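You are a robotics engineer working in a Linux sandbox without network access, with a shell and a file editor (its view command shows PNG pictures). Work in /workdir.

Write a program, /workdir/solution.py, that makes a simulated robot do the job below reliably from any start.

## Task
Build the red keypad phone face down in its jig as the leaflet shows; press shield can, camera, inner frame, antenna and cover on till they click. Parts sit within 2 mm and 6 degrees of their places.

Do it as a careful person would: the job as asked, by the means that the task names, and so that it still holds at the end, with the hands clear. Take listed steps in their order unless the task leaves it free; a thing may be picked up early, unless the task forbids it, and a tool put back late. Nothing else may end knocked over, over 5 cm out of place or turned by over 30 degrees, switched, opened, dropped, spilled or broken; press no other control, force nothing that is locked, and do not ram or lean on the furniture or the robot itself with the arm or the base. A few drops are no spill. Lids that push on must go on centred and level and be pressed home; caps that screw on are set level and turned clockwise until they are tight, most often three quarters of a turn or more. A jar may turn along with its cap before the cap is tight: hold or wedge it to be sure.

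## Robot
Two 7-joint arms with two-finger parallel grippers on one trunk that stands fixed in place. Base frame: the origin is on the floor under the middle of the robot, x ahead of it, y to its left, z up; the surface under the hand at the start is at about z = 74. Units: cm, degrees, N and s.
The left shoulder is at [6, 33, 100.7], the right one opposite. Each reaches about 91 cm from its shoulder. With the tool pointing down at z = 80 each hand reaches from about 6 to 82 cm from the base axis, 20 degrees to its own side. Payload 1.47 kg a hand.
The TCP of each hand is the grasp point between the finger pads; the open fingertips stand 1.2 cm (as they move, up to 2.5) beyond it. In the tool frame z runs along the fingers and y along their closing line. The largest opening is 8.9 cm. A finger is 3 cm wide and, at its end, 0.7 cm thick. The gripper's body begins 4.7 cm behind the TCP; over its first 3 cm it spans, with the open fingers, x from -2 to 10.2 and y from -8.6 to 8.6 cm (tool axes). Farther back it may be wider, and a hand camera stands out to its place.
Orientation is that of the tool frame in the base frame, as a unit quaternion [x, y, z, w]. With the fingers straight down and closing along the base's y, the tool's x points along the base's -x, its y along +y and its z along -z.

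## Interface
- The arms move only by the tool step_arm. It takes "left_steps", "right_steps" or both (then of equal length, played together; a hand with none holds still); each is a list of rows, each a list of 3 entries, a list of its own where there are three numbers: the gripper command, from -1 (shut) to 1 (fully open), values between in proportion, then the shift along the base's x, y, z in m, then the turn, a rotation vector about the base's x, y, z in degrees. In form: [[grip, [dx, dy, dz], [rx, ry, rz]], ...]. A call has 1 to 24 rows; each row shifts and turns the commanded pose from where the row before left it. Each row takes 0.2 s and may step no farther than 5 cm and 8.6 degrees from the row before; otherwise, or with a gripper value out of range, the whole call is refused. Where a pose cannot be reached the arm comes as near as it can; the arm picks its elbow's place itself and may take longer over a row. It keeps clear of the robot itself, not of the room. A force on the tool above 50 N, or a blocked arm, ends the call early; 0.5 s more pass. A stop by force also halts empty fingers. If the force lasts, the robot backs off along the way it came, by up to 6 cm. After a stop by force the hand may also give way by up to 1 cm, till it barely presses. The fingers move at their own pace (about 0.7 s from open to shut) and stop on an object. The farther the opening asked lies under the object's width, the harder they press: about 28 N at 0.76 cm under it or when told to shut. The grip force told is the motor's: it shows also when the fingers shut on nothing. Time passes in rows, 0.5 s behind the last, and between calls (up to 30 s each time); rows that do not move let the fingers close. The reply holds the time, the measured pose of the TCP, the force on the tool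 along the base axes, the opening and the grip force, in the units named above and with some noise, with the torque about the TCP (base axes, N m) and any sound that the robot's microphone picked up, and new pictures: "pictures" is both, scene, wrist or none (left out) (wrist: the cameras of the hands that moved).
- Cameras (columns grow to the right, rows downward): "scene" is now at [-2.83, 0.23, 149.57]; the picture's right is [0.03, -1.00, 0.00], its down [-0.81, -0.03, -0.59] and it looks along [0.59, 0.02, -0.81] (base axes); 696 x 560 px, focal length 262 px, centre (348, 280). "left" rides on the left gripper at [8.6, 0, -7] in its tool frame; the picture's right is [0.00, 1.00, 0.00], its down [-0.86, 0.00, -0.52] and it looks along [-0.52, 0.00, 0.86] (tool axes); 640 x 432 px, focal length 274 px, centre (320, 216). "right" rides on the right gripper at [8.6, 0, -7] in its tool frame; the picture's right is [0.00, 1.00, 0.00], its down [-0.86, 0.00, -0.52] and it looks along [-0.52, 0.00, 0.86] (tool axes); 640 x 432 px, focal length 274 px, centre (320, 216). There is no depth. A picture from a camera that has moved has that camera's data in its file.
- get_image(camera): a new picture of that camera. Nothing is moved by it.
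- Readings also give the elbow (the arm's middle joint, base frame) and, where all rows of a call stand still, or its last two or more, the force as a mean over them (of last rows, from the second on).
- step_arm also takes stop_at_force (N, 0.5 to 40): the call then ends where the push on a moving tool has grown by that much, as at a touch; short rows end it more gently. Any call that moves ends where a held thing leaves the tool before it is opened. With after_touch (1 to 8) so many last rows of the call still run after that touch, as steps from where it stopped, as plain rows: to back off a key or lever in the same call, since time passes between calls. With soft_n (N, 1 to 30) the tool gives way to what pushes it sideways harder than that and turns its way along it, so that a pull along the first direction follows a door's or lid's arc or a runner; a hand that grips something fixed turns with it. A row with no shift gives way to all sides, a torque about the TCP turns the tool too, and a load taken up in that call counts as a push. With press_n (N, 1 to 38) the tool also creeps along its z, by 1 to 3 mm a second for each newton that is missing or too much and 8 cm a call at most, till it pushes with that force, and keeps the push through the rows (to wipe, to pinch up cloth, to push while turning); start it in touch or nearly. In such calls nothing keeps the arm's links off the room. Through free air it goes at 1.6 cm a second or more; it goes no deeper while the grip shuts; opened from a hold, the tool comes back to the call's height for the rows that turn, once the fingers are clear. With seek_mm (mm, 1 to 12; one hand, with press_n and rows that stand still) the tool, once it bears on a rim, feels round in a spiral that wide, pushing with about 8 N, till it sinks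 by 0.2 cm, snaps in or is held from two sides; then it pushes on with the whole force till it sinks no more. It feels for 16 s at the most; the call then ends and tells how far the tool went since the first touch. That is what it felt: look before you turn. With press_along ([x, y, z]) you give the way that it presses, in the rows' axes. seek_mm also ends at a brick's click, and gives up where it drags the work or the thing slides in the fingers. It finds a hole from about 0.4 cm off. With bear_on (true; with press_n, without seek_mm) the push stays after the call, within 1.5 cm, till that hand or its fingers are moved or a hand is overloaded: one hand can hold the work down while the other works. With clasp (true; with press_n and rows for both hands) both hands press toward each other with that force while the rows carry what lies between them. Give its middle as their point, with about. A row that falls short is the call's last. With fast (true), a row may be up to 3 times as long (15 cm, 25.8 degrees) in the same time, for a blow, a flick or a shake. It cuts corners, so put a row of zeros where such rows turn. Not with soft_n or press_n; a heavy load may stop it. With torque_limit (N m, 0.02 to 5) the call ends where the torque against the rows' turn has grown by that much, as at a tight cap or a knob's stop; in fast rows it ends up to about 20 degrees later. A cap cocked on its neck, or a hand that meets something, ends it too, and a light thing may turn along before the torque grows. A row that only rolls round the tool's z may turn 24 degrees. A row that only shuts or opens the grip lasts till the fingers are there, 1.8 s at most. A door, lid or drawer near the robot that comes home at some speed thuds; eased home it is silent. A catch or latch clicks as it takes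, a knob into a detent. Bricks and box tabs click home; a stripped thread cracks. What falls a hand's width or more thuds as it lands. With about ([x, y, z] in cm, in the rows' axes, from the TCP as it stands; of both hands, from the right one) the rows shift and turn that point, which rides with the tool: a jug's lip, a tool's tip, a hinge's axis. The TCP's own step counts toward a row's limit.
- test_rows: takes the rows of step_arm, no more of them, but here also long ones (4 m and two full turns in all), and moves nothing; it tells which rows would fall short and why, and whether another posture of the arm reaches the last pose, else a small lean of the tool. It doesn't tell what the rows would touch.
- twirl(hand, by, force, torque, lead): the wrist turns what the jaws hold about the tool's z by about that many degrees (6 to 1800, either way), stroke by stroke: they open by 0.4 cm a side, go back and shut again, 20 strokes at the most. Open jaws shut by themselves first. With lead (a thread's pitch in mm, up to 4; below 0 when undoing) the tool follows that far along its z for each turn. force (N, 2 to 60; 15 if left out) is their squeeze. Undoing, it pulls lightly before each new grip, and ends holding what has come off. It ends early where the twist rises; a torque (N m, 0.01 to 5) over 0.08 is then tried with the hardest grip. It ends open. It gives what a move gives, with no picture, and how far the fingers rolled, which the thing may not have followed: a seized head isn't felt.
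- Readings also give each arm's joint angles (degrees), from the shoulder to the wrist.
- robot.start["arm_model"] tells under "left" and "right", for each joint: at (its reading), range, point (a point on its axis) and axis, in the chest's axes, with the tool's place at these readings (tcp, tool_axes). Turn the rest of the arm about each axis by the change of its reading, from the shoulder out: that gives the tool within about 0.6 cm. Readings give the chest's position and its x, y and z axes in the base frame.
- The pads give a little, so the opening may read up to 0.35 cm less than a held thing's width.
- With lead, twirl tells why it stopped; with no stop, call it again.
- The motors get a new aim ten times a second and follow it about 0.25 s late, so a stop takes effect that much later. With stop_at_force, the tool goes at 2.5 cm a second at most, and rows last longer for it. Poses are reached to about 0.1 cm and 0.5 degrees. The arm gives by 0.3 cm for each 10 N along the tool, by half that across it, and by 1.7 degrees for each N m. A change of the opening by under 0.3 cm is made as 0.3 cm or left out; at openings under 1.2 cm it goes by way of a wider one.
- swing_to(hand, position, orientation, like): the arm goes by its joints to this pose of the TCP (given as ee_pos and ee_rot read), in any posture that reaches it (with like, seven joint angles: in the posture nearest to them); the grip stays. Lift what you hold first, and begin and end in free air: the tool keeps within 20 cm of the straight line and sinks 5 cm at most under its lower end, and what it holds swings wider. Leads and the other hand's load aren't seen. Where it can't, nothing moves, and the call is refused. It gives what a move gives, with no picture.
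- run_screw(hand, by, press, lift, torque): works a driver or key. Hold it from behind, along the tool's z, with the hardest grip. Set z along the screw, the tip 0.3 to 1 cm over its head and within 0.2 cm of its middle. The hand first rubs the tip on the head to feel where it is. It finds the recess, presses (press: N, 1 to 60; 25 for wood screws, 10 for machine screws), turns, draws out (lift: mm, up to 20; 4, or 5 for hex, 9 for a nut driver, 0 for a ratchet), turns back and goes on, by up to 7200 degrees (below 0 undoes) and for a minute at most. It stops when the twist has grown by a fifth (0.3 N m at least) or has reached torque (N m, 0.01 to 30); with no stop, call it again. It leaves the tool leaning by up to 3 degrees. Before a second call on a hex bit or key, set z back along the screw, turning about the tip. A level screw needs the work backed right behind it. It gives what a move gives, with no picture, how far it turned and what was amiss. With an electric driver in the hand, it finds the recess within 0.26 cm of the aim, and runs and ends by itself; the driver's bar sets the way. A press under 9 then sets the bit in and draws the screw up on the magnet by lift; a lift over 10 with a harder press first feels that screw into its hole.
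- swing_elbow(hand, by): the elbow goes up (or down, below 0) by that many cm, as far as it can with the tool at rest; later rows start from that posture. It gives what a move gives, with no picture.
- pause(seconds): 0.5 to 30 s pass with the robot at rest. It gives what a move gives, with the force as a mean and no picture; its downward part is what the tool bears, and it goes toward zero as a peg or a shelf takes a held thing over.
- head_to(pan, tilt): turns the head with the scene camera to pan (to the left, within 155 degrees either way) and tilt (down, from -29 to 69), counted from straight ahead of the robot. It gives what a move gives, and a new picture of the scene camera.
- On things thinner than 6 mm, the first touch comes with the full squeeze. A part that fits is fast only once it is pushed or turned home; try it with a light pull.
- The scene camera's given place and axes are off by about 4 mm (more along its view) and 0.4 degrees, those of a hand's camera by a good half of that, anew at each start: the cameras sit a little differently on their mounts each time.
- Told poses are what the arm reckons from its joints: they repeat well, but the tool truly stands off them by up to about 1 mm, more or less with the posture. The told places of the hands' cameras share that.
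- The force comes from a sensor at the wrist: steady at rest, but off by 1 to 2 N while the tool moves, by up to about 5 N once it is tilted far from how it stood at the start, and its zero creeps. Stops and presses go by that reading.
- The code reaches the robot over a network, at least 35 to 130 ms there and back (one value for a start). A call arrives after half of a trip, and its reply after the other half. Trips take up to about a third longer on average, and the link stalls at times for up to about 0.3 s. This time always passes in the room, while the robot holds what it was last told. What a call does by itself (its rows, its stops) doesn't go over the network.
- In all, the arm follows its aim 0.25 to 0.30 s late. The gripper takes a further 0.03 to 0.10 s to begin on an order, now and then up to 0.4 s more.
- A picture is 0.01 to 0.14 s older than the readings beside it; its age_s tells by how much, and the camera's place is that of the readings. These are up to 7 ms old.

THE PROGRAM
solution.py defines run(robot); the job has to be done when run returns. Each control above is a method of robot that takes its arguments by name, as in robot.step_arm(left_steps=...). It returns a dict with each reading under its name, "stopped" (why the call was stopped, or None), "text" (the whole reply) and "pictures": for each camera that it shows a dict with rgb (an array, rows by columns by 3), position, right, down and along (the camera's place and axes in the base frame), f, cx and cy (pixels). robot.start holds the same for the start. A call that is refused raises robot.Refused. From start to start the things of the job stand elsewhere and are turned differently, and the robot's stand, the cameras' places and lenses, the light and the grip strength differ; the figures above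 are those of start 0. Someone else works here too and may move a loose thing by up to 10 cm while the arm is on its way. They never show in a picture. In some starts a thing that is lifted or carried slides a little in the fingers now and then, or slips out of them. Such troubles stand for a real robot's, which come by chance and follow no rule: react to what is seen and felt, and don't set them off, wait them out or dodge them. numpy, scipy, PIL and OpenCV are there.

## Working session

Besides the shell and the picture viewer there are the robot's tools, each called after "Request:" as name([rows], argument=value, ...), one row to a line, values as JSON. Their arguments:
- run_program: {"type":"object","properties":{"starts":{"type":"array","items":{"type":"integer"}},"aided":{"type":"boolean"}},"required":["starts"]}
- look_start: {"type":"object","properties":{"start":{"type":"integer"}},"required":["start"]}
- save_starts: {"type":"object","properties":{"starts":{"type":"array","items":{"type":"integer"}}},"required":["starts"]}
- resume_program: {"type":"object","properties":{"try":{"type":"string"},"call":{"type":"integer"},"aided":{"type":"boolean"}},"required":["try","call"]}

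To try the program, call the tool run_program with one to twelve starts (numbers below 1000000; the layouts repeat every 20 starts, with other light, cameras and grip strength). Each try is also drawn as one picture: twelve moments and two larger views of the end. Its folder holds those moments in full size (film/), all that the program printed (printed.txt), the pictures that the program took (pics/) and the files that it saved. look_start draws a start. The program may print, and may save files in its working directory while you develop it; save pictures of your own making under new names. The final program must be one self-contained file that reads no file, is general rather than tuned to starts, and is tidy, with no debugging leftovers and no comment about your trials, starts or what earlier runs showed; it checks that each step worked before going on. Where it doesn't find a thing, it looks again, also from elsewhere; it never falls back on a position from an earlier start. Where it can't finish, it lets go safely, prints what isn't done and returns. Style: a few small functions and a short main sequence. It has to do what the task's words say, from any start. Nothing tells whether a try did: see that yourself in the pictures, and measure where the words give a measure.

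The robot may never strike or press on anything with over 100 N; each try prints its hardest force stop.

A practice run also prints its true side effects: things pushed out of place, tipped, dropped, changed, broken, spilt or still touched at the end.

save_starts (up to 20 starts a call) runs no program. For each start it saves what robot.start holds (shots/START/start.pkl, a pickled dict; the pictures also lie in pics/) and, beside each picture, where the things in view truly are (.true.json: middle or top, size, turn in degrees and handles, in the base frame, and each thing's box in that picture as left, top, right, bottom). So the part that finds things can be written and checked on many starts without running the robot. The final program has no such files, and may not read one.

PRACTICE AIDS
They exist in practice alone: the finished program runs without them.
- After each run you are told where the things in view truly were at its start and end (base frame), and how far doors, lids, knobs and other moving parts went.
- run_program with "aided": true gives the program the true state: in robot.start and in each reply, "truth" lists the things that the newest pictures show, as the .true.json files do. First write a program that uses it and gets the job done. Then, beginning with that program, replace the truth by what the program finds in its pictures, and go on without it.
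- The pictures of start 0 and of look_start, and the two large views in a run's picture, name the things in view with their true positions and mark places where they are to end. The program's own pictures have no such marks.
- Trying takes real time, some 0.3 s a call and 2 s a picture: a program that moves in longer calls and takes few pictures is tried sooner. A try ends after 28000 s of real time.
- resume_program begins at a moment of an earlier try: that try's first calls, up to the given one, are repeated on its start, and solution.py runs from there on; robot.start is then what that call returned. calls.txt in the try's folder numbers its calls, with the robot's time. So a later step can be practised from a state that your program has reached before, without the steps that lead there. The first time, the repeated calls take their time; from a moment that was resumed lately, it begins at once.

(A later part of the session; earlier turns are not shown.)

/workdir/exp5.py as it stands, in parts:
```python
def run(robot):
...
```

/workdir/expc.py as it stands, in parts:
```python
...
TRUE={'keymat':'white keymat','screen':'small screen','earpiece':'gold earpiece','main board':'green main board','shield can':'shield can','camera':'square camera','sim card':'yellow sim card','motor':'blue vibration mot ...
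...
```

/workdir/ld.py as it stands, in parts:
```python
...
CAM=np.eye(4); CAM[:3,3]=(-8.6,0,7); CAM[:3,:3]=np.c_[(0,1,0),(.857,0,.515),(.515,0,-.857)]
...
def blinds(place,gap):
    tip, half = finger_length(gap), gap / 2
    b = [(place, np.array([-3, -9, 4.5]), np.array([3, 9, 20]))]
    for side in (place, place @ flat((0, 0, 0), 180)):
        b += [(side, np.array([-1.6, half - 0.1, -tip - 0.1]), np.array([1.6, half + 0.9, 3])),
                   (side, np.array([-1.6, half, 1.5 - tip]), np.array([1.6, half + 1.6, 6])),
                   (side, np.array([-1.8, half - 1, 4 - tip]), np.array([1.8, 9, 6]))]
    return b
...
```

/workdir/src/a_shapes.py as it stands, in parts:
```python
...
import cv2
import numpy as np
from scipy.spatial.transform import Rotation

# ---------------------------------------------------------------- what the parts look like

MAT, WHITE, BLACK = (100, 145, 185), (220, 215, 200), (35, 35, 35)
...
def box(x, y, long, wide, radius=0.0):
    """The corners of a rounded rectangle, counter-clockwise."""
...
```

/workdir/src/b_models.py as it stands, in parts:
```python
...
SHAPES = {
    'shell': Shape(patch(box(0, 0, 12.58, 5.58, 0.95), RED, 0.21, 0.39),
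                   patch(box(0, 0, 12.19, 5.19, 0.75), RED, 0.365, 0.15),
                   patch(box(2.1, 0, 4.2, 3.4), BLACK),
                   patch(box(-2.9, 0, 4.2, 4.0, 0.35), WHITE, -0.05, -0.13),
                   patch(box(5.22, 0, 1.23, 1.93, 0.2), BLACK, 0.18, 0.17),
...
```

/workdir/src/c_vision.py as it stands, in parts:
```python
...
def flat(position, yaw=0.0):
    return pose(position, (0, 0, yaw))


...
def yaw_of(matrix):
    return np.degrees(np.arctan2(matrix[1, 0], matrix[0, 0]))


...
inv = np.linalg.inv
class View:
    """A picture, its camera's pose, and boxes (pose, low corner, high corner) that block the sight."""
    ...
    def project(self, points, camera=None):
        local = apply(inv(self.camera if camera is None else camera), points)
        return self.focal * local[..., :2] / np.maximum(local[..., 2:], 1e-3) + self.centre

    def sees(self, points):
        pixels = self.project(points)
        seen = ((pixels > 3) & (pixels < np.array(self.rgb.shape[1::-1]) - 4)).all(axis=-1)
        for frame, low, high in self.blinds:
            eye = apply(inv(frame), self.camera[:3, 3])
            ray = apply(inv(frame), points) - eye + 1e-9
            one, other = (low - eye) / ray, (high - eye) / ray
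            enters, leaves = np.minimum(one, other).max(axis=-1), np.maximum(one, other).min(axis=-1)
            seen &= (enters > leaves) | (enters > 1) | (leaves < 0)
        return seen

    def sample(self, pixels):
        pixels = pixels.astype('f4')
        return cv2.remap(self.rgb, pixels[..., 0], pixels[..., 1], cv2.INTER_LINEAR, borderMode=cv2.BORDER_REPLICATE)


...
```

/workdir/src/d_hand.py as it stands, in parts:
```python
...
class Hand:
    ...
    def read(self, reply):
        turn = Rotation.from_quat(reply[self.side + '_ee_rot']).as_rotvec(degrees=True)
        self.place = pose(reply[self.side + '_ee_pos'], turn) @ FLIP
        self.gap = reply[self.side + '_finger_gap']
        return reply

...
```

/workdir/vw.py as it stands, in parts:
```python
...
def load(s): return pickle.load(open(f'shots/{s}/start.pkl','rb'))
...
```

Request:
run_program(starts=[0,3,4,5,6,7,8,9,11,14,16,17], aided=true)

```text
start 0: the program ran to its end; ended at 22 s after 13 calls; force stops 0; side effects: none; picture: runs/013_start0/film.png
truly, at the start (base frame, cm): gold earpiece middle [52.0, -24.5, 75.5], turned -90.0 degrees; small screen middle [41.0, 12.5, 75.5], turned -90.0 degrees; white keymat middle [43.0, -16.5, 75.5], turned -90.0 degrees; green main board middle [54.5, 12.5, 75.5], turned -90.0 degrees; blue vibration motor middle [59.0, -24.5, 75.6], turned -90.0 degrees; yellow sim card middle [44.5, -25.0, 75.3], turned -90.0 degrees; round loudspeaker middle [52.0, -16.5, 75.5], turned -90.0 degrees; white battery pack middle [41.0, 4.0, 75.5], turned -90.0 degrees; shield can middle [59.0, -16.5, 75.2], turned -90.0 degrees; square camera middle [66.5, -22.1, 74.8], turned 137.0 degrees; grey inner frame middle [54.5,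 4.0, 75.0], turned -90.0 degrees; orange antenna middle [59.0, -32.0, 75.5], turned -90.0 degrees; red battery cover middle [49.9, 25.2, 75.4], turned 81.0 degrees; blue job board middle [50.0, -6.0, 75.9], turned -90.0 degrees; red face shell middle [54.0, -6.0, 75.9], turned -90.0 degrees
truly, at the end (base frame, cm): small screen middle [41.0, 12.5, 75.5], turned -90.0 degrees; white keymat middle [43.0, -16.5, 75.5], turned -90.0 degrees; green main board middle [54.5, 12.5, 75.5], turned -90.0 degrees; blue vibration motor middle [59.0, -24.5, 75.6], turned -90.0 degrees; yellow sim card middle [44.5, -25.0, 75.3], turned -90.0 degrees; white battery pack middle [41.0, 4.0, 75.5], turned -90.0 degrees; shield can middle [59.0, -16.5, 75.2], turned -90.0 degrees; square camera middle [66.5, -22.1, 74.8], turned 137.0 degrees; grey inner frame middle [54.5, 4.0, 75.0], turned -90.0 degrees; orange antenna middle [59.0, -32.0, 75.5], turned -90.0 degrees; red battery cover middle [49.9, 25.2, 75.4], turned 81.0 degrees; white usb lead middle [58.7, 55.3, 74.2]; white wide usb plug middle [56.6, 64.8, 74.4], turned 0.0 degrees

start 3: the program ran to its end; ended at 20 s after 13 calls; force stops 0; side effects: none; picture: runs/013_start3/film.png
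truly, at the start (base frame, cm): gold earpiece middle [42.0, -14.5, 75.5], turned -90.0 degrees; small screen middle [31.0, 22.5, 75.5], turned -90.0 degrees; white keymat middle [33.0, -6.5, 75.5], turned -90.0 degrees; green main board middle [44.5, 22.5, 75.5], turned -90.0 degrees; blue vibration motor middle [49.0, -14.5, 75.6], turned -90.0 degrees; yellow sim card middle [34.5, -15.0, 75.3], turned -90.0 degrees; round loudspeaker middle [42.0, -6.5, 75.5], turned -90.0 degrees; white battery pack middle [31.0, 14.0, 75.5], turned -90.0 degrees; shield can middle [49.0, -6.5, 75.2], turned -90.0 degrees; square camera middle [53.6, -9.6, 75.0], turned -133.0 degrees; grey inner frame middle [48.1, 14.5, 75.0], turned -102.0 degrees; orange antenna middle [49.0, -22.0, 75.5], turned -90.0 degrees; red battery cover middle [51.6, 36.4, 75.4], turned 138.0 degrees; red face shell middle [44.0, 4.0, 75.9], turned -90.0 degrees; blue job board middle [40.0, 4.0, 75.9], turned -90.0 degrees; keypad phone leaflet middle [70.9, -0.2, 87.3], turned -94.0 degrees
truly, at the end (base frame, cm): small screen middle [31.0, 22.5, 75.5], turned -90.0 degrees; white keymat middle [33.0, -6.5, 75.5], turned -90.0 degrees; green main board middle [44.5, 22.5, 75.5], turned -90.0 degrees; yellow sim card middle [34.5, -15.0, 75.3], turned -90.0 degrees; white battery pack middle [31.0, 14.0, 75.5], turned -90.0 degrees; shield can middle [49.0, -6.5, 75.2], turned -90.0 degrees; square camera middle [53.6, -9.6, 75.0], turned -133.0 degrees; grey inner frame middle [48.1, 14.5, 75.0], turned -102.0 degrees; red battery cover middle [51.6, 36.4, 75.4], turned 138.0 degrees; white usb lead middle [48.7, 65.3, 74.2]; white wide usb plug middle [46.6, 74.8, 74.4], turned 0.0 degrees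; white small usb plug middle [50.8, 74.7, 74.4], turned 0.0 degrees

start 4: the program ran to its end; ended at 22 s after 13 calls; force stops 0; side effects: none; picture: runs/013_start4/film.png
truly, at the start (base frame, cm): gold earpiece middle [42.0, -9.5, 75.5], turned -90.0 degrees; small screen middle [31.0, 27.5, 75.5], turned -90.0 degrees; white keymat middle [33.0, -1.5, 75.5], turned -90.0 degrees; green main board middle [44.5, 27.5, 75.5], turned -90.0 degrees; blue vibration motor middle [49.0, -9.5, 75.6], turned -90.0 degrees; yellow sim card middle [34.5, -10.0, 75.3], turned -90.0 degrees; round loudspeaker middle [42.0, -1.5, 75.5], turned -90.0 degrees; white battery pack middle [31.0, 19.0, 75.5], turned -90.0 degrees; shield can middle [49.0, -1.5, 75.2], turned -90.0 degrees; grey inner frame middle [51.7, 36.6, 75.0], turned -71.0 degrees; orange antenna middle [49.0, -17.0, 75.5], turned -90.0 degrees; red battery cover middle [33.2, 38.1, 75.4], turned -153.0 degrees; red face shell middle [44.0, 9.0, 75.9], turned -90.0 degrees; blue job board middle [40.0, 9.0, 75.9], turned -90.0 degrees; keypad phone leaflet middle [68.8, 6.1, 87.3], turned -91.0 degrees
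truly, at the end (base frame, cm): small screen middle [31.0, 27.5, 75.5], turned -90.0 degrees; white keymat middle [33.0, -1.5, 75.5], turned -90.0 degrees; green main board middle [44.5, 27.5, 75.5], turned -90.0 degrees; yellow sim card middle [34.5, -10.0, 75.3], turned -90.0 degrees; round loudspeaker middle [42.0, -1.5, 75.5], turned -90.0 degrees; white battery pack middle [31.0, 19.0, 75.5], turned -90.0 degrees; shield can middle [49.0, -1.5, 75.2], turned -90.0 degrees; grey inner frame middle [51.7, 36.6, 75.0], turned -71.0 degrees; red battery cover middle [33.2, 38.1, 75.4], turned -153.0 degrees; white usb lead middle [48.7, 70.3, 74.2]; white wide usb plug middle [46.6, 79.7, 74.4], turned 0.0 degrees; white small usb plug middle [50.8, 79.7, 74.4], turned 0.0 degrees

start 5: the program ran to its end; ended at 23 s after 13 calls; force stops 0; side effects: none; picture: runs/013_start5/film.png
truly, at the start (base frame, cm): gold earpiece middle [57.0, -24.5, 75.5], turned -90.0 degrees; small screen middle [46.0, 12.5, 75.5], turned -90.0 degrees; white keymat middle [48.0, -16.5, 75.5], turned -90.0 degrees; green main board middle [59.5, 12.5, 75.5], turned -90.0 degrees; blue vibration motor middle [64.0, -24.5, 75.6], turned -90.0 degrees; yellow sim card middle [49.5, -25.0, 75.3], turned -90.0 degrees; round loudspeaker middle [57.0, -16.5, 75.5], turned -90.0 degrees; white battery pack middle [46.0, 4.0, 75.5], turned -90.0 degrees; shield can middle [64.0, -16.5, 75.2], turned -90.0 degrees; square camera middle [43.3, -6.2, 75.0], turned 83.0 degrees; grey inner frame middle [59.5, 4.0, 75.0], turned -90.0 degrees; orange antenna middle [64.0, -32.0, 75.5], turned -90.0 degrees; red battery cover middle [63.8, 28.5, 75.3], turned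 -179.0 degrees; blue job board middle [55.0, -6.0, 75.9], turned -90.0 degrees; red face shell middle [59.0, -6.0, 75.9], turned -90.0 degrees
truly, at the end (base frame, cm): gold earpiece middle [57.0, -24.5, 75.5], turned -90.0 degrees; small screen middle [46.0, 12.5, 75.5], turned -90.0 degrees; white keymat middle [48.0, -16.5, 75.5], turned -90.0 degrees; green main board middle [59.5, 12.5, 75.5], turned -90.0 degrees; blue vibration motor middle [64.0, -24.5, 75.6], turned -90.0 degrees; yellow sim card middle [49.5, -25.0, 75.3], turned -90.0 degrees; round loudspeaker middle [57.0, -16.5, 75.5], turned -90.0 degrees; white battery pack middle [46.0, 4.0, 75.5], turned -90.0 degrees; shield can middle [64.0, -16.5, 75.2], turned -90.0 degrees; grey inner frame middle [59.5, 4.0, 75.0], turned -90.0 degrees; orange antenna middle [64.0, -32.0, 75.5], turned -90.0 degrees; red battery cover middle [63.8, 28.5, 75.3], turned -179.0 degrees; white usb lead middle [63.7, 55.3, 74.2]; white wide usb plug middle [61.6, 64.8, 74.4], turned 0.0 degrees; white small usb plug middle [65.8, 64.7, 74.4], turned 0.0 degrees

start 6: the program ran to its end; ended at 20 s after 13 calls; force stops 0; side effects: none; picture: runs/013_start6/film.png
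truly, at the start (base frame, cm): gold earpiece middle [42.0, -19.5, 75.5], turned -90.0 degrees; small screen middle [31.0, 17.5, 75.5], turned -90.0 degrees; white keymat middle [33.0, -11.5, 75.5], turned -90.0 degrees; green main board middle [44.5, 17.5, 75.5], turned -90.0 degrees; blue vibration motor middle [49.0, -19.5, 75.6], turned -90.0 degrees; yellow sim card middle [34.5, -20.0, 75.3], turned -90.0 degrees; round loudspeaker middle [42.0, -11.5, 75.5], turned -90.0 degrees; white battery pack middle [31.0, 9.0, 75.5], turned -90.0 degrees; shield can middle [49.0, -11.5, 75.2], turned -90.0 degrees; grey inner frame middle [44.5, 9.0, 75.0], turned -90.0 degrees; orange antenna middle [49.0, -27.0, 75.5], turned -90.0 degrees; red battery cover middle [49.7, 30.0, 75.4], turned -144.0 degrees; red face shell middle [44.0, -1.0, 75.9], turned -90.0 degrees; blue job board middle [40.0, -1.0, 75.9], turned -90.0 degrees; keypad phone leaflet middle [67.9, -1.2, 87.3], turned -88.0 degrees
truly, at the end (base frame, cm): small screen middle [31.0, 17.5, 75.5], turned -90.0 degrees; white keymat middle [33.0, -11.5, 75.5], turned -90.0 degrees; green main board middle [44.5, 17.5, 75.5], turned -90.0 degrees; yellow sim card middle [34.5, -20.0, 75.3], turned -90.0 degrees; white battery pack middle [31.0, 9.0, 75.5], turned -90.0 degrees; shield can middle [49.0, -11.5, 75.2], turned -90.0 degrees; grey inner frame middle [44.5, 9.0, 75.0], turned -90.0 degrees; red battery cover middle [49.7, 30.0, 75.4], turned -144.0 degrees; white usb lead middle [48.7, 60.3, 74.2]; white wide usb plug middle [46.6, 69.7, 74.4], turned 0.0 degrees; white small usb plug middle [50.8, 69.7, 74.4], turned 0.0 degrees

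start 7: the program ran to its end; ended at 21 s after 13 calls; force stops 0; side effects: none; picture: runs/013_start7/film.png
truly, at the start (base frame, cm): gold earpiece middle [42.0, -14.5, 75.5], turned -90.0 degrees; small screen middle [31.0, 22.5, 75.5], turned -90.0 degrees; white keymat middle [33.0, -6.5, 75.5], turned -90.0 degrees; green main board middle [44.5, 22.5, 75.5], turned -90.0 degrees; blue vibration motor middle [49.0, -14.5, 75.6], turned -90.0 degrees; yellow sim card middle [34.5, -15.0, 75.3], turned -90.0 degrees; round loudspeaker middle [42.0, -6.5, 75.5], turned -90.0 degrees; white battery pack middle [31.0, 14.0, 75.5], turned -90.0 degrees; shield can middle [49.0, -6.5, 75.2], turned -90.0 degrees; grey inner frame middle [48.3, 13.7, 75.0], turned -103.0 degrees; orange antenna middle [49.0, -22.0, 75.5], turned -90.0 degrees; red battery cover middle [44.6, 34.1, 75.4], turned 69.0 degrees; red face shell middle [44.0, 4.0, 75.9], turned -90.0 degrees; keypad phone leaflet middle [70.7, 1.6, 87.3], turned -98.0 degrees; blue job board middle [40.0, 4.0, 75.9], turned -90.0 degrees
truly, at the end (base frame, cm): small screen middle [31.0, 22.5, 75.5], turned -90.0 degrees; white keymat middle [33.0, -6.5, 75.5], turned -90.0 degrees; green main board middle [44.5, 22.5, 75.5], turned -90.0 degrees; yellow sim card middle [34.5, -15.0, 75.3], turned -90.0 degrees; round loudspeaker middle [42.0, -6.5, 75.5], turned -90.0 degrees; white battery pack middle [31.0, 14.0, 75.5], turned -90.0 degrees; shield can middle [49.0, -6.5, 75.2], turned -90.0 degrees; grey inner frame middle [48.3, 13.7, 75.0], turned -103.0 degrees; orange antenna middle [49.0, -22.0, 75.5], turned -90.0 degrees; red battery cover middle [44.6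, 34.1, 75.4], turned 69.0 degrees; white usb lead middle [48.7, 65.3, 74.2]; white wide usb plug middle [46.6, 74.8, 74.4], turned 0.0 degrees; white small usb plug middle [50.8, 74.7, 74.4], turned 0.0 degrees

start 8: the program ran to its end; ended at 22 s after 13 calls; force stops 0; side effects: none; picture: runs/013_start8/film.png
truly, at the start (base frame, cm): gold earpiece middle [47.0, -24.5, 75.5], turned -90.0 degrees; small screen middle [36.0, 12.5, 75.5], turned -90.0 degrees; white keymat middle [38.0, -16.5, 75.5], turned -90.0 degrees; green main board middle [49.5, 12.5, 75.5], turned -90.0 degrees; blue vibration motor middle [54.0, -24.5, 75.6], turned -90.0 degrees; yellow sim card middle [39.5, -25.0, 75.3], turned -90.0 degrees; round loudspeaker middle [47.0, -16.5, 75.5], turned -90.0 degrees; white battery pack middle [36.0, 4.0, 75.5], turned -90.0 degrees; shield can middle [54.0, -16.5, 75.2], turned -90.0 degrees; grey inner frame middle [49.5, 4.0, 75.0], turned -90.0 degrees; orange antenna middle [54.0, -32.0, 75.5], turned -90.0 degrees; red battery cover middle [54.0, 21.0, 75.4], turned 99.0 degrees; red face shell middle [49.0, -6.0, 75.9], turned -90.0 degrees; blue job board middle [45.0, -6.0, 75.9], turned -90.0 degrees; keypad phone leaflet middle [76.1, 3.5, 87.3], turned -94.0 degrees
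truly, at the end (base frame, cm): small screen middle [36.0, 12.5, 75.5], turned -90.0 degrees; white keymat middle [38.0, -16.5, 75.5], turned -90.0 degrees; green main board middle [49.5, 12.5, 75.5], turned -90.0 degrees; yellow sim card middle [39.5, -25.0, 75.3], turned -90.0 degrees; round loudspeaker middle [47.0, -16.5, 75.5], turned -90.0 degrees; white battery pack middle [36.0, 4.0, 75.5], turned -90.0 degrees; shield can middle [54.0, -16.5, 75.2], turned -90.0 degrees; grey inner frame middle [49.5, 4.0, 75.0], turned -90.0 degrees; orange antenna middle [54.0, -32.0, 75.5], turned -90.0 degrees; red battery cover middle [54.0, 21.0, 75.4], turned 99.0 degrees; white usb lead middle [53.7, 55.3, 74.2]; white wide usb plug middle [51.6, 64.8, 74.4], turned 0.0 degrees; white small usb plug middle [55.8, 64.7, 74.4], turned 0.0 degrees

start 9: the program ran to its end; ended at 27 s after 13 calls; force stops 0; side effects: none; picture: runs/013_start9/film.png
truly, at the start (base frame, cm): gold earpiece middle [42.0, -29.5, 75.5], turned -90.0 degrees; small screen middle [31.0, 7.5, 75.5], turned -90.0 degrees; white keymat middle [33.0, -21.5, 75.5], turned -90.0 degrees; green main board middle [44.5, 7.5, 75.5], turned -90.0 degrees; blue vibration motor middle [49.0, -29.5, 75.6], turned -90.0 degrees; yellow sim card middle [34.5, -30.0, 75.3], turned -90.0 degrees; round loudspeaker middle [42.0, -21.5, 75.5], turned -90.0 degrees; white battery pack middle [31.0, -1.0, 75.5], turned -90.0 degrees; shield can middle [49.0, -21.5, 75.2], turned -90.0 degrees; square camera middle [52.7, -33.5, 75.0], turned -12.0 degrees; grey inner frame middle [47.9, 22.6, 75.0], turned -148.0 degrees; orange antenna middle [49.0, -37.0, 75.5], turned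 -90.0 degrees; red battery cover middle [32.2, 16.9, 75.4], turned 111.0 degrees; red face shell middle [44.0, -11.0, 75.9], turned -90.0 degrees; blue job board middle [40.0, -11.0, 75.9], turned -90.0 degrees; keypad phone leaflet middle [70.6, -10.8, 87.3], turned -93.0 degrees
truly, at the end (base frame, cm): small screen middle [31.0, 7.5, 75.5], turned -90.0 degrees; white keymat middle [33.0, -21.5, 75.5], turned -90.0 degrees; green main board middle [44.5, 7.5, 75.5], turned -90.0 degrees; blue vibration motor middle [49.0, -29.5, 75.6], turned -90.0 degrees; yellow sim card middle [34.5, -30.0, 75.3], turned -90.0 degrees; round loudspeaker middle [42.0, -21.5, 75.5], turned -90.0 degrees; white battery pack middle [31.0, -1.0, 75.5], turned -90.0 degrees; shield can middle [49.0, -21.5, 75.2], turned -90.0 degrees; square camera middle [52.7, -33.5, 75.0], turned -12.0 degrees; grey inner frame middle [47.9, 22.6, 75.0], turned -148.0 degrees; orange antenna middle [49.0, -37.0, 75.5], turned -90.0 degrees; red battery cover middle [32.2, 16.9, 75.4], turned 111.0 degrees; white usb lead middle [48.7, 50.3, 74.2]; white wide usb plug middle [46.6, 59.7, 74.4], turned 0.0 degrees; white small usb plug middle [50.8, 59.7, 74.4], turned 0.0 degrees; red face shell middle [44.0, -11.0, 75.9], turned -90.0 degrees

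start 11: the program ran to its end; ended at 22 s after 13 calls; force stops 0; side effects: none; picture: runs/013_start11/film.png
truly, at the start (base frame, cm): gold earpiece middle [42.0, -19.5, 75.5], turned -90.0 degrees; small screen middle [31.0, 17.5, 75.5], turned -90.0 degrees; white keymat middle [33.0, -11.5, 75.5], turned -90.0 degrees; green main board middle [44.5, 17.5, 75.5], turned -90.0 degrees; blue vibration motor middle [49.0, -19.5, 75.6], turned -90.0 degrees; yellow sim card middle [34.5, -20.0, 75.3], turned -90.0 degrees; round loudspeaker middle [42.0, -11.5, 75.5], turned -90.0 degrees; white battery pack middle [31.0, 9.0, 75.5], turned -90.0 degrees; shield can middle [49.0, -11.5, 75.2], turned -90.0 degrees; grey inner frame middle [48.0, 9.7, 75.0], turned 82.0 degrees; orange antenna middle [49.0, -27.0, 75.5], turned -90.0 degrees; red battery cover middle [51.4, 32.5, 75.1], turned 64.0 degrees; red face shell middle [44.0, -1.0, 75.9], turned -90.0 degrees; blue job board middle [40.0, -1.0, 75.9], turned -90.0 degrees; keypad phone leaflet middle [70.6, -3.4, 87.3], turned -93.0 degrees
truly, at the end (base frame, cm): small screen middle [31.0, 17.5, 75.5], turned -90.0 degrees; white keymat middle [33.0, -11.5, 75.5], turned -90.0 degrees; green main board middle [44.5, 17.5, 75.5], turned -90.0 degrees; yellow sim card middle [34.5, -20.0, 75.3], turned -90.0 degrees; round loudspeaker middle [42.0, -11.5, 75.5], turned -90.0 degrees; white battery pack middle [31.0, 9.0, 75.5], turned -90.0 degrees; shield can middle [49.0, -11.5, 75.2], turned -90.0 degrees; grey inner frame middle [48.0, 9.7, 75.0], turned 82.0 degrees; red battery cover middle [51.4, 32.5, 75.1], turned 64.0 degrees; white usb lead middle [48.7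, 60.3, 74.2]; white wide usb plug middle [46.6, 69.8, 74.4], turned 0.0 degrees; white small usb plug middle [50.8, 69.7, 74.4], turned 0.0 degrees

start 14: the program ran to its end; ended at 21 s after 13 calls; force stops 0; side effects: none; picture: runs/013_start14/film.png
truly, at the start (base frame, cm): gold earpiece middle [42.0, -24.5, 75.5], turned -90.0 degrees; small screen middle [31.0, 12.5, 75.5], turned -90.0 degrees; white keymat middle [33.0, -16.5, 75.5], turned -90.0 degrees; green main board middle [44.5, 12.5, 75.5], turned -90.0 degrees; blue vibration motor middle [49.0, -24.5, 75.6], turned -90.0 degrees; yellow sim card middle [34.5, -25.0, 75.3], turned -90.0 degrees; round loudspeaker middle [42.0, -16.5, 75.5], turned -90.0 degrees; white battery pack middle [31.0, 4.0, 75.5], turned -90.0 degrees; shield can middle [49.0, -16.5, 75.2], turned -90.0 degrees; grey inner frame middle [44.5, 4.0, 75.0], turned -90.0 degrees; orange antenna middle [49.0, -32.0, 75.5], turned -90.0 degrees; red battery cover middle [46.9, 22.1, 75.4], turned -77.0 degrees; red face shell middle [44.0, -6.0, 75.9], turned -90.0 degrees; keypad phone leaflet middle [69.1, 2.0, 87.3], turned -86.0 degrees; blue job board middle [40.0, -6.0, 75.9], turned -90.0 degrees
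truly, at the end (base frame, cm): small screen middle [31.0, 12.5, 75.5], turned -90.0 degrees; white keymat middle [33.0, -16.5, 75.5], turned -90.0 degrees; green main board middle [44.5, 12.5, 75.5], turned -90.0 degrees; yellow sim card middle [34.5, -25.0, 75.3], turned -90.0 degrees; round loudspeaker middle [42.0, -16.5, 75.5], turned -90.0 degrees; white battery pack middle [31.0, 4.0, 75.5], turned -90.0 degrees; shield can middle [49.0, -16.5, 75.2], turned -90.0 degrees; grey inner frame middle [44.5, 4.0, 75.0], turned -90.0 degrees; orange antenna middle [49.0, -32.0, 75.5], turned -90.0 degrees; red battery cover middle [46.9, 22.1, 75.4], turned -77.0 degrees; white usb lead middle [48.7, 55.3, 74.2]; white wide usb plug middle [46.6, 64.8, 74.4], turned 0.0 degrees; white small usb plug middle [50.8, 64.7, 74.4], turned 0.0 degrees

start 16: the program ran to its end; ended at 21 s after 13 calls; force stops 0; side effects: none; picture: runs/013_start16/film.png
truly, at the start (base frame, cm): gold earpiece middle [42.0, -9.5, 75.5], turned -90.0 degrees; small screen middle [31.0, 27.5, 75.5], turned -90.0 degrees; white keymat middle [33.0, -1.5, 75.5], turned -90.0 degrees; green main board middle [44.5, 27.5, 75.5], turned -90.0 degrees; blue vibration motor middle [49.0, -9.5, 75.6], turned -90.0 degrees; yellow sim card middle [34.5, -10.0, 75.3], turned -90.0 degrees; round loudspeaker middle [42.0, -1.5, 75.5], turned -90.0 degrees; white battery pack middle [31.0, 19.0, 75.5], turned -90.0 degrees; shield can middle [49.0, -1.5, 75.2], turned -90.0 degrees; square camera middle [57.3, -21.4, 74.4], turned -177.0 degrees; grey inner frame middle [44.5, 19.0, 75.0], turned -90.0 degrees; orange antenna middle [49.0, -17.0, 75.5], turned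 -90.0 degrees; red battery cover middle [40.7, 38.0, 75.4], turned -117.0 degrees; keypad phone leaflet middle [69.9, 1.3, 87.3], turned -93.0 degrees; red face shell middle [44.0, 9.0, 75.9], turned -90.0 degrees; blue job board middle [40.0, 9.0, 75.9], turned -90.0 degrees
truly, at the end (base frame, cm): small screen middle [31.0, 27.5, 75.5], turned -90.0 degrees; white keymat middle [33.0, -1.5, 75.5], turned -90.0 degrees; green main board middle [44.5, 27.5, 75.5], turned -90.0 degrees; yellow sim card middle [34.5, -10.0, 75.3], turned -90.0 degrees; round loudspeaker middle [42.0, -1.5, 75.5], turned -90.0 degrees; white battery pack middle [31.0, 19.0, 75.5], turned -90.0 degrees; shield can middle [49.0, -1.5, 75.2], turned -90.0 degrees; grey inner frame middle [44.5, 19.0, 75.0], turned -90.0 degrees; red battery cover middle [40.7, 38.0, 75.4], turned -117.0 degrees; white usb lead middle [48.7, 70.3, 74.2]; white wide usb plug middle [46.6, 79.8, 74.4], turned 0.0 degrees; white small usb plug middle [50.8, 79.7, 74.4], turned 0.0 degrees

start 17: the program ran to its end; ended at 24 s after 13 calls; force stops 0; side effects: none; picture: runs/013_start17/film.png
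truly, at the start (base frame, cm): gold earpiece middle [67.0, -24.5, 75.5], turned -90.0 degrees; small screen middle [56.0, 12.5, 75.5], turned -90.0 degrees; white keymat middle [58.0, -16.5, 75.5], turned -90.0 degrees; green main board middle [69.5, 12.5, 75.5], turned -90.0 degrees; blue vibration motor middle [74.0, -24.5, 75.6], turned -90.0 degrees; yellow sim card middle [59.5, -25.0, 75.3], turned -90.0 degrees; round loudspeaker middle [67.0, -16.5, 75.5], turned -90.0 degrees; white battery pack middle [56.0, 4.0, 75.5], turned -90.0 degrees; shield can middle [74.0, -16.5, 75.2], turned -90.0 degrees; square camera middle [53.6, -10.8, 75.0], turned -165.0 degrees; grey inner frame middle [69.5, 4.0, 75.0], turned -90.0 degrees; orange antenna middle [74.0, -32.0, 75.5], turned -90.0 degrees; red battery cover middle [60.8, 24.7, 75.4], turned 131.0 degrees; blue job board middle [65.0, -6.0, 75.9], turned -90.0 degrees; red face shell middle [69.0, -6.0, 75.9], turned -90.0 degrees
truly, at the end (base frame, cm): small screen middle [56.0, 12.5, 75.5], turned -90.0 degrees; white keymat middle [58.0, -16.5, 75.5], turned -90.0 degrees; green main board middle [69.5, 12.5, 75.5], turned -90.0 degrees; yellow sim card middle [59.5, -25.0, 75.3], turned -90.0 degrees; round loudspeaker middle [67.0, -16.5, 75.5], turned -90.0 degrees; white battery pack middle [56.0, 4.0, 75.5], turned -90.0 degrees; shield can middle [74.0, -16.5, 75.2], turned -90.0 degrees; grey inner frame middle [69.5, 4.0, 75.0], turned -90.0 degrees; orange antenna middle [74.0, -32.0, 75.5], turned -90.0 degrees; red battery cover middle [60.8, 24.7, 75.4], turned 131.0 degrees; white usb lead middle [73.7, 55.3, 74.2]; white wide usb plug middle [71.6, 64.8, 74.4], turned 0.0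 degrees
```

```bash
cd /workdir && cat > src/c_wfind.py <<'EOF'


# ---------------------------------------------------------------- finding things in a picture


def top_view(view, level, scale, spread=1.3):
    """The level plane below a camera as seen from above: its colours, what of it is seen, and its points."""
    eye = view.camera[:3, 3]
    steps = np.arange(-1, 1, 1 / (scale * spread * (eye[2] - level))) * spread * (eye[2] - level)
    points = np.stack(np.meshgrid(eye[0] + steps, eye[1] + steps, [level]), axis=-1)[:, :, 0]
    seen = view.sees(points)
    left, top, wide, high = cv2.boundingRect(seen.astype('u1'))
    crop = np.s_[top:top + high + 1, left:left + wide + 1]
    return view.sample(view.project(points[crop])), seen[crop], points[crop]


def find_mat(view):
    """The middle of the largest blue area on the table, or None."""
    image, seen, points = top_view(view, TABLE, 1, 1.6)
    blue = seen & (image[..., 2] - image[..., 0] > 0.18 * image.mean(axis=2) + 5)
    outlines = cv2.findContours(cv2.morphologyEx(blue.astype('u1'), cv2.MORPH_OPEN, np.ones((3, 3))),
                                cv2.RETR_EXTERNAL, cv2.CHAIN_APPROX_NONE)[0]
    outline = max(outlines, key=cv2.contourArea, default=None)
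    if outline is None or cv2.contourArea(outline) < 800:
        return None
    column, row = cv2.minAreaRect(outline)[0]
    return points[round(row), round(column)]


def template(shape, yaw, scale):
    """A drawing of the part on the mat, and the mask of the part with a margin."""
    margin = np.clip(shape.size.min() / 4, 0.45, 1.2)
    half = int((np.linalg.norm(shape.size) / 2 + 1.5 * margin) * scale) + 1
    image = np.full((8 * half + 4, 8 * half + 4, 3), MAT, 'u1')
    mask = np.zeros(image.shape[:2], 'u1')

    def pixels(polygon):
        return [np.round((polygon @ flat((0, 0, 0), yaw)[:2, :2].T * scale + half) * 4 + 1.5).astype('i4')]

    for polygon, colour, _, _ in shape.patches:
        cv2.fillPoly(image, pixels(polygon), colour)
    cv2.fillPoly(mask, pixels(box(0, 0, *(shape.size + 2 * margin))), 1)
    image = cv2.resize(image, None, fx=0.25, fy=0.25, interpolation=cv2.INTER_AREA).astype('f4')
    return cv2.GaussianBlur(image, (0, 0), 0.7), mask[2::4, 2::4].astype('f4')


def likeness(layers, drawing, mask):
    """For each pixel, how well the drawing's colour contrasts match those around it (1 at best).
    The layers are the three colours, the sum of their squares, and where the picture is hidden."""
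    def total(layer, weights):
        return cv2.filter2D(layer, -1, weights, borderType=cv2.BORDER_REPLICATE)

    area = mask.sum()
    drawing = (drawing - (drawing * mask[..., None]).sum(axis=(0, 1)) / area) * mask[..., None]
    shared = sum(total(layer, colour) for layer, colour in zip(layers, cv2.split(drawing)))
    spread = total(layers[3], mask) - sum(total(layer, mask) ** 2 for layer in layers[:3]) / area
    score = shared / np.sqrt((drawing ** 2).sum() * (np.maximum(spread, 0) + 15 ** 2 * area))
    return score * (total(layers[4], mask) < 0.12 * area)


def sightings(shape, views, level):
    """Scores and level poses of what looks like the part with its top near that level, the best first."""
    scale = np.clip(16 / shape.size.max(), 2.5, 7)
    yaws = np.arange(0, shape.symmetry or 1, 6 if shape.size.max() > 8 else 15)
    drawings = [template(shape, yaw, scale) for yaw in yaws]
    found = []
    for view in views:
        image, seen, points = top_view(view, level, 2 * scale)
        image = cv2.GaussianBlur(np.where(seen[..., None], image, np.median(image[seen], axis=0)), (0, 0), 1)[::2, ::2]
        image = image - image.mean(axis=(0, 1))
        hidden = np.pad(~seen[::2, ::2][1:-1, 1:-1], 1, constant_values=True).astype('f4')
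        scores = np.array([likeness([*cv2.split(image), (image ** 2).sum(axis=2), hidden], *each) for each in drawings])
        best, turn = scores.max(axis=0), scores.argmax(axis=0)
        for peak in zip(*np.nonzero((best > 0.4) & (best >= cv2.dilate(best, np.ones((7, 7)))))):
            found.append((best[peak], flat(points[::2, ::2][peak], yaws[turn[peak]])))
    distinct = []
    for score, place in sorted(found, key=lambda sighting: -sighting[0])[:60]:
        if all(np.linalg.norm((place - other)[:2, 3]) > 1.5 for _, other in distinct):
            distinct.append((score, place))
    return distinct
EOF
sed -i 's/^# ---------------------------------------------------------------- what the parts look like/TABLE = 74.0\n\n&/' src/a_shapes.py
cat > t4.py <<'EOF'
exec(open('ld.py').read()); exec(open('expc.py').read().split('# name')[0])
import time,sys
from multiprocessing import Pool
cv2.setNumThreads(1)
def one(f):
    D=pickle.load(open(f,'rb')); views=[]
    for p in D['pics'].values():
        v=View(p); v.blinds=blinds(v.told@inv(CAM),8.9); views.append(v)
    T={t['name']:t for t in D['truth']}; mid=np.array(T['red face shell']['centre'])-(4,0,0); t0=time.time()
    m=find_mat(View(D['scene'])); out='%s mat %s\n'%(f.split('/')[1],None if m is None else (m-mid)[:2].round(1))
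    for n,S in SHAPES.items():
        if len(sys.argv)>2 and n not in sys.argv[2]: continue
        r=sightings(S,views,75.0-S.low[2]); t=T.get(TRUE[n])
        if t is None: out+=' ?%s %s;'%(n,[(round(float(s),2),p[:2,3].round(1)) for s,p in r[:2]]); continue
        d=[np.linalg.norm(p[:2,3]-t['centre'][:2]) for s,p in r]; k=int(np.argmin(d)) if d else -1
        if k<0 or d[k]>1.5: out+=' MISS %s %s;'%(n,[round(float(s),2) for s,p in r[:3]]); continue
        oth=[(s,p) for i,(s,p) in enumerate(r) if i!=k]; y=(yaw_of(r[k][1])-t['yaw']-90+(S.symmetry or 1)/2)%(S.symmetry or 1)-(S.symmetry or 1)/2
        out+=' %s %d/%d%s%s;'%(n[:3],100*r[k][0],100*oth[0][0] if oth else 0,' RANK%d'%k if k else '',' Y%d'%y if abs(y)>12 else '')
    return out+' %ds'%(time.time()-t0)
with Pool(2) as p:
    for o in p.imap(one,sorted(glob.glob('runs/%s/survey.pkl'%sys.argv[1]))): print(o)
EOF
time python t4.py '01[13]*'
```

```text
Still running in the background as job /tmp/bash_jobs.1000/23bee5c237de (pid 3463).
```

```bash
cat /tmp/bash_jobs.1000/23bee5c237de/stdout /tmp/bash_jobs.1000/23bee5c237de/stderr; top -bn1 | head -12
```

```text
top - 20:36:27 up  3:12,  0 users,  load average: 2.00, 1.80, 1.21
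Tasks: 85 total, 3 running, 82 sleep, 0 d-sleep, 0 stopped, 0 zombie
%Cpu(s): 73.9 us,  8.7 sy,  0.0 ni,  0.0 id,  0.0 wa,  0.0 hi,  0.0 si, 17.4 st 
MiB Mem :   3984.7 total,   3289.2 free,    663.1 used,    258.6 buff/cache     
MiB Swap:      0.0 total,      0.0 free,      0.0 used.   3321.6 avail Mem 

  PID USER      PR  NI    VIRT    RES    SHR S  %CPU  %MEM     TIME+ COMMAND
 3472 agent     20   0  613972 235224  21964 R  96.1   5.8   8:57.79 python3.13
 3471 agent     20   0  511436 132752  22028 R  62.5   3.3   8:53.81 python3.13
    1 root      10 -10   66336  13444   9956 S   4.8   0.3   0:48.31 process_a+
 3495 agent     20   0    8484   5596   3336 R   4.8   0.1   0:00.01 top
    2 root      20   0       0      0      0 S   0.0   0.0   0:00.00 kthreadd
```

```bash
kill -- -$(cat /tmp/bash_jobs.1000/23bee5c237de/pid); cd /workdir && cat > t6.py <<'EOF'
exec(open('ld.py').read())
import time,cProfile,pstats
cv2.setNumThreads(1)
D=pickle.load(open('runs/013_start3/survey.pkl','rb')); views=[]
for p in D['pics'].values():
    v=View(p); v.blinds=blinds(v.told@inv(CAM),8.9); views.append(v)
print(top_view(views[0],75.5,14)[0].shape,top_view(views[0],75.5,14)[0].dtype)
cProfile.run("sightings(SHAPES['earpiece'],views,75.5)",'/tmp/p'); pstats.Stats('/tmp/p').sort_stats('tottime').print_stats(6)
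cProfile.run("sightings(SHAPES['cover'],views,75.5)",'/tmp/p'); pstats.Stats('/tmp/p').sort_stats('tottime').print_stats(6)
EOF
python t6.py | grep -v '^$' | cut -c1-150
```

```text
(893, 487, 3) float32
Sat Dec 26 20:36:46 2026    /tmp/p
         15630 function calls in 8.449 seconds
   Ordered by: internal time
   List reduced from 158 to 6 due to restriction <6>
   ncalls  tottime  percall  cumtime  percall filename:lineno(function)
      384    3.291    0.009    3.291    0.009 {filter2D}
      282    2.738    0.010    2.738    0.010 {method 'reduce' of 'numpy.ufunc' objects}
        4    1.142    0.286    4.510    1.128 /workdir/src/c_vision.py:51(sees)
       64    0.693    0.011    0.693    0.011 /workdir/src/c_vision.py:17(apply)
        8    0.161    0.020    0.283    0.035 /workdir/src/c_vision.py:47(project)
        1    0.096    0.096    8.447    8.447 /workdir/src/c_wfind.py:61(sightings)
Sat Dec 26 20:36:50 2026    /tmp/p
         50814 function calls in 4.018 seconds
   Ordered by: internal time
   List reduced from 158 to 6 due to restriction <6>
   ncalls  tottime  percall  cumtime  percall filename:lineno(function)
     1920    3.060    0.002    3.060    0.002 {filter2D}
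     1098    0.422    0.000    0.422    0.000 {method 'reduce' of 'numpy.ufunc' objects}
        4    0.123    0.031    0.535    0.134 /workdir/src/c_vision.py:51(sees)
       64    0.079    0.001    0.079    0.001 /workdir/src/c_vision.py:17(apply)
      240    0.059    0.000    3.198    0.013 /workdir/src/c_wfind.py:47(likeness)
      480    0.029    0.000    0.029    0.000 {split}
```

```bash
cd /workdir && python - <<'EOF'
s=open('src/c_wfind.py').read()
a=s.index('def top_view'); b=s.index('def find_mat')
s=s[:a]+'''def top_view(view, level, scale, spread=1.2):
    """The level plane below a camera as seen from above: its colours, what of it is seen, and its points."""
    eye = view.camera[:3, 3]
    height = eye[2] - level
    steps = np.arange(-spread * height, spread * height, 1 / scale)
    points = np.stack(np.meshgrid(eye[0] + steps, eye[1] + steps, [level]), axis=-1)[:, :, 0]
    left, top, wide, high = cv2.boundingRect(view.sees(points[::4, ::4]).astype('u1'))
    points = points[4 * top:4 * (top + high) + 1, 4 * left:4 * (left + wide) + 1]
    return view.sample(view.project(points), blur=0.3 * view.focal / height / scale), view.sees(points), points


'''+s[b:]
a=s.index('def likeness')
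s=s[:a]+'''def likeness(windows, drawings, masks):
    """How well the colour contrasts of each window match those of each drawing (1 at best)."""
    masks = masks.reshape(len(masks), -1)
    areas = masks.sum(axis=1)
    shared, spread, energy = 0, 15 ** 2 * areas, 0
    for colour in range(3):
        window = windows[:, colour].reshape(len(windows), -1)
        drawing = drawings[..., colour].reshape(len(masks), -1)
        drawing = (drawing - (drawing * masks).sum(axis=1, keepdims=True) / areas[:, None]) * masks
        shared = shared + window @ drawing.T
        spread = spread + window ** 2 @ masks.T - (window @ masks.T) ** 2 / areas
        energy = energy + (drawing ** 2).sum(axis=1)
    return shared / np.sqrt(spread * energy)


def sightings(shape, views, level):
    """Scores and level poses of what looks like the part with its top near that level, the best first."""
    scale = np.clip(16 / shape.size.max(), 2.5, 7)
    yaws = np.arange(0, shape.symmetry or 1, 5 if shape.size.max() > 8 else 10)
    drawings, masks = map(np.array, zip(*(template(shape, yaw, scale) for yaw in yaws)))
    half, found = masks.shape[1] // 2, []
    for view in views:
        image, seen, points = top_view(view, level, scale)
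        image = np.where(seen[..., None], image - np.median(image[seen], axis=0), 0)
        image = np.pad(image, ((half, half), (half, half), (0, 0)))
        rough = cv2.matchTemplate(image, drawings.mean(axis=0), cv2.TM_CCOEFF)
        rough = np.minimum(rough / rough.max() * 5, cv2.matchTemplate(image, drawings.mean(axis=0), cv2.TM_CCOEFF_NORMED))
        spots = np.unravel_index(np.argsort(-rough * seen, axis=None)[:1000], seen.shape)
        scores = likeness(sliding_window_view(image, masks.shape[1:], axis=(0, 1))[spots], drawings, masks)
        found += zip(scores.max(axis=1), points[spots], yaws[scores.argmax(axis=1)])
    distinct = []
    for score, point, yaw in sorted(found, key=lambda sighting: -sighting[0]):
        if score > 0.4 and all(np.linalg.norm(point - other[:3, 3]) > 1.5 for _, other in distinct):
            distinct.append((score, flat(point, yaw)))
    return distinct
'''
open('src/c_wfind.py','w').write(s)
s=open('src/c_vision.py').read()
s=s.replace('''    def sample(self, pixels):
        pixels = pixels.astype('f4')
        return cv2.remap(self.rgb, pixels''','''    def sample(self, pixels, blur=0):
        pixels = pixels.astype('f4')
        rgb = cv2.GaussianBlur(self.rgb, (0, 0), blur) if blur else self.rgb
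        return cv2.remap(rgb, pixels''')
s=s.replace('''            enters, leaves = np.minimum(one, other).max(axis=-1), np.maximum(one, other).min(axis=-1)
''','''            enters, leaves = np.minimum(one, other).max(axis=0), np.maximum(one, other).min(axis=0)
''').replace('''            one, other = (low - eye) / ray, (high - eye) / ray
''','''            one, other = (np.moveaxis((corner - eye) / ray, -1, 0).copy() for corner in (low, high))
''')
open('src/c_vision.py','w').write(s)
s=open('src/a_shapes.py').read()
s=s.replace("import numpy as np\n","import numpy as np\nfrom numpy.lib.stride_tricks import sliding_window_view\n")
open('src/a_shapes.py','w').write(s)
EOF
export OPENBLAS_NUM_THREADS=1; python t6.py | grep -v '^$' | cut -c1-150; time timeout 500 python -u t4.py '01[13]*'
```

```text
(824, 452, 3) float32
Sat Dec 26 20:37:29 2026    /tmp/p
         92187 function calls in 0.595 seconds
   Ordered by: internal time
   List reduced from 166 to 6 due to restriction <6>
   ncalls  tottime  percall  cumtime  percall filename:lineno(function)
        8    0.126    0.016    0.126    0.016 {matchTemplate}
      124    0.075    0.001    0.075    0.001 /workdir/src/c_vision.py:17(apply)
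        8    0.061    0.008    0.250    0.031 /workdir/src/c_vision.py:51(sees)
        4    0.058    0.014    0.059    0.015 /workdir/src/c_wfind.py:47(likeness)
      168    0.050    0.000    0.084    0.001 /workdir/src/c_vision.py:57(<genexpr>)
      128    0.031    0.000    0.031    0.000 {method 'copy' of 'numpy.ndarray' objects}
Sat Dec 26 20:37:29 2026    /tmp/p
         90053 function calls in 0.562 seconds
   Ordered by: internal time
   List reduced from 166 to 6 due to restriction <6>
   ncalls  tottime  percall  cumtime  percall filename:lineno(function)
        4    0.286    0.072    0.289    0.072 /workdir/src/c_wfind.py:47(likeness)
        8    0.034    0.004    0.034    0.004 {matchTemplate}
     2261    0.024    0.000    0.035    0.000 /workdir/src/c_vision.py:5(pose)
        1    0.024    0.024    0.562    0.562 /workdir/src/c_wfind.py:62(sightings)
     2232    0.022    0.000    0.068    0.000 /workdir/src/c_wfind.py:37(pixels)
       76    0.016    0.000    0.016    0.000 {GaussianBlur}
011_start1 mat [ 1.3 -0.3]
 she 78/63; key 82/64; scr 85/55; ear 82/66; mai 67/68 RANK1 Y175; shi 61/54; cam 90/79; sim 91/54; mot 75/55; inn 73/60 Y-180; ant 76/67; lou 68/73 RANK1; bat 89/65; cov 62/59; 7s
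011_start10 mat [0.7 0.3]
 she 82/59; key 80/63; scr 87/58; ear 82/61; mai 73/71; shi 64/52; cam 93/80; sim 88/52; mot 76/57; inn 79/59 Y-180; ant 74/60; lou 77/69; bat 88/65; cov 84/76; 7s
011_start12 mat [0.8 0.2]
 she 80/59; key 87/63; scr 85/56; ear 80/60; mai 85/69; shi 71/55; cam 91/68; sim 90/54; mot 75/56; inn 51/68 RANK7 Y170; ant 73/55; lou 68/66; bat 87/65; cov 68/78 RANK1; 6s
011_start13 mat [1.4 0.5]
 she 79/57; key 84/64; scr 81/55; ear 79/58; mai 78/67; shi 71/56; cam 82/74; sim 89/54; mot 69/56; inn 74/65 Y-180; ant 76/55; lou 62/62 RANK1; bat 87/65; cov 83/59; 6s
011_start18 mat [-0.4  0.2]
 she 79/57; key 85/60; scr 82/57; ear 88/60; mai 81/67; shi 67/54; cam 90/77; sim 89/57; mot 80/51; inn 70/68 Y-180; ant 77/55; lou 73/74 RANK1; bat 87/66; cov 83/70; 6s
011_start2 mat [-0.4 -0. ]
 she 78/57; key 83/62; scr 82/55; ear 80/62; mai 86/70; shi 70/54; cam 77/85 RANK1; sim 91/51; mot 72/57; MISS inner frame [0.69, 0.62, 0.59]; ant 79/57; lou 72/75 RANK1; bat 85/67; cov 85/63; 7s
013_start0 mat [0.8 0.2]
 she 77/60; key 85/57; scr 82/56; ear 82/61; mai 82/67 Y-180; shi 61/52; cam 80/80 RANK1; sim 83/51; mot 70/57; MISS inner frame [0.73, 0.57, 0.57]; ant 61/59; lou 74/67; bat 87/64; cov 74/63; 7s
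013_start11 mat [-0.2  0.2]
 she 83/59; key 75/61; scr 86/58; ear 81/60; mai 76/65 Y-180; shi 64/53; cam 59/90 RANK20 Y19; sim 83/53; mot 70/54; inn 71/67 Y178; ant 77/55; lou 73/75 RANK1; bat 90/64; cov 66/67 RANK1; 6s
013_start14 mat [-0.2  0.2]
 she 81/57; key 86/60; scr 81/57; ear 81/59; mai 82/63; shi 68/56; cam 70/73 RANK3 Y28; sim 89/53; mot 62/56; inn 67/67 RANK1 Y175; ant 73/56; lou 63/67 RANK1; bat 88/66; cov 85/69; 6s
013_start16 mat [-0.2 -0.8]
 she 81/57; key 83/60; scr 87/56; ear 86/65; mai 77/68 Y-180; shi 61/53; MISS camera [0.82, 0.78, 0.77]; sim 92/53; mot 74/57; inn 75/68 Y-180; ant 78/67; lou 74/65; bat 87/64; cov 82/73; 6s
013_start17 mat [-0.2  0.2]
 she 82/59; key 80/62; scr 87/59; ear 79/62; mai 63/72 RANK1 Y-180; shi 61/54; cam 88/82; sim 89/55; mot 71/52; inn 79/67 Y-180; ant 67/59; lou 59/74 RANK1; bat 89/65; cov 84/77; 6s
013_start3 mat [0.8 0.2]
 she 78/57; key 85/61; scr 85/56; ear 86/59; mai 86/65; shi 67/55; cam 91/81; sim 90/57; mot 70/53; inn 74/72 Y-178; ant 75/56; lou 67/71 RANK1; bat 86/65; cov 57/78 RANK4; 6s
013_start4 mat [1.8 1.2]
 she 79/56; key 85/63; scr 84/56; ear 86/62; mai 60/72 RANK1 Y-180; shi 69/54; cam 91/76; sim 89/54; mot 75/58; inn 45/63 RANK15; ant 75/66; lou 82/70; bat 90/67; cov 80/59; 7s
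013_start5 mat [0.8 0.2]
 she 79/57; key 84/61; scr 86/57; ear 85/58; mai 86/71; shi 68/55; cam 86/87 RANK1; sim 89/54; mot 69/55; inn 77/72 Y-180; ant 70/57; lou 75/71; bat 89/65; cov 76/64; 7s
013_start6 mat [1.8 0.2]
 she 78/57; key 82/61; scr 88/57; ear 83/63; mai 74/68 Y-180; shi 65/54; cam 85/77; sim 88/56; mot 69/58; inn 76/66 Y-180; ant 72/55; lou 76/66; bat 88/66; cov 76/73; 6s
013_start7 mat [0.8 0.2]
 she 81/57; key 84/62; scr 83/55; ear 85/62; mai 85/70; shi 69/55; cam 83/74 Y15; sim 89/53; mot 74/52; inn 76/73 Y178; ant 73/73; lou 78/69; bat 87/64; cov 86/64; 6s
013_start8 mat [0.8 0.2]
 she 80/56; key 85/60; scr 80/55; ear 82/60; mai 86/68; shi 73/58; cam 84/82 Y32; sim 90/56; mot 63/57; MISS inner frame [0.73, 0.69, 0.61]; ant 71/79 RANK1; lou 70/68; bat 87/65; cov 88/77; 5s
013_start9 mat [-0.2 -0.7]
 she 77/57; key 83/64; scr 86/57; ear 83/61; mai 73/63; shi 68/56; cam 86/77; sim 88/54; mot 70/53; inn 40/63 RANK26 Y158; ant 74/54; lou 77/70; bat 88/66; cov 86/64; 5s
real	1m1.386s
user	1m55.193s
sys	0m0.560s
```

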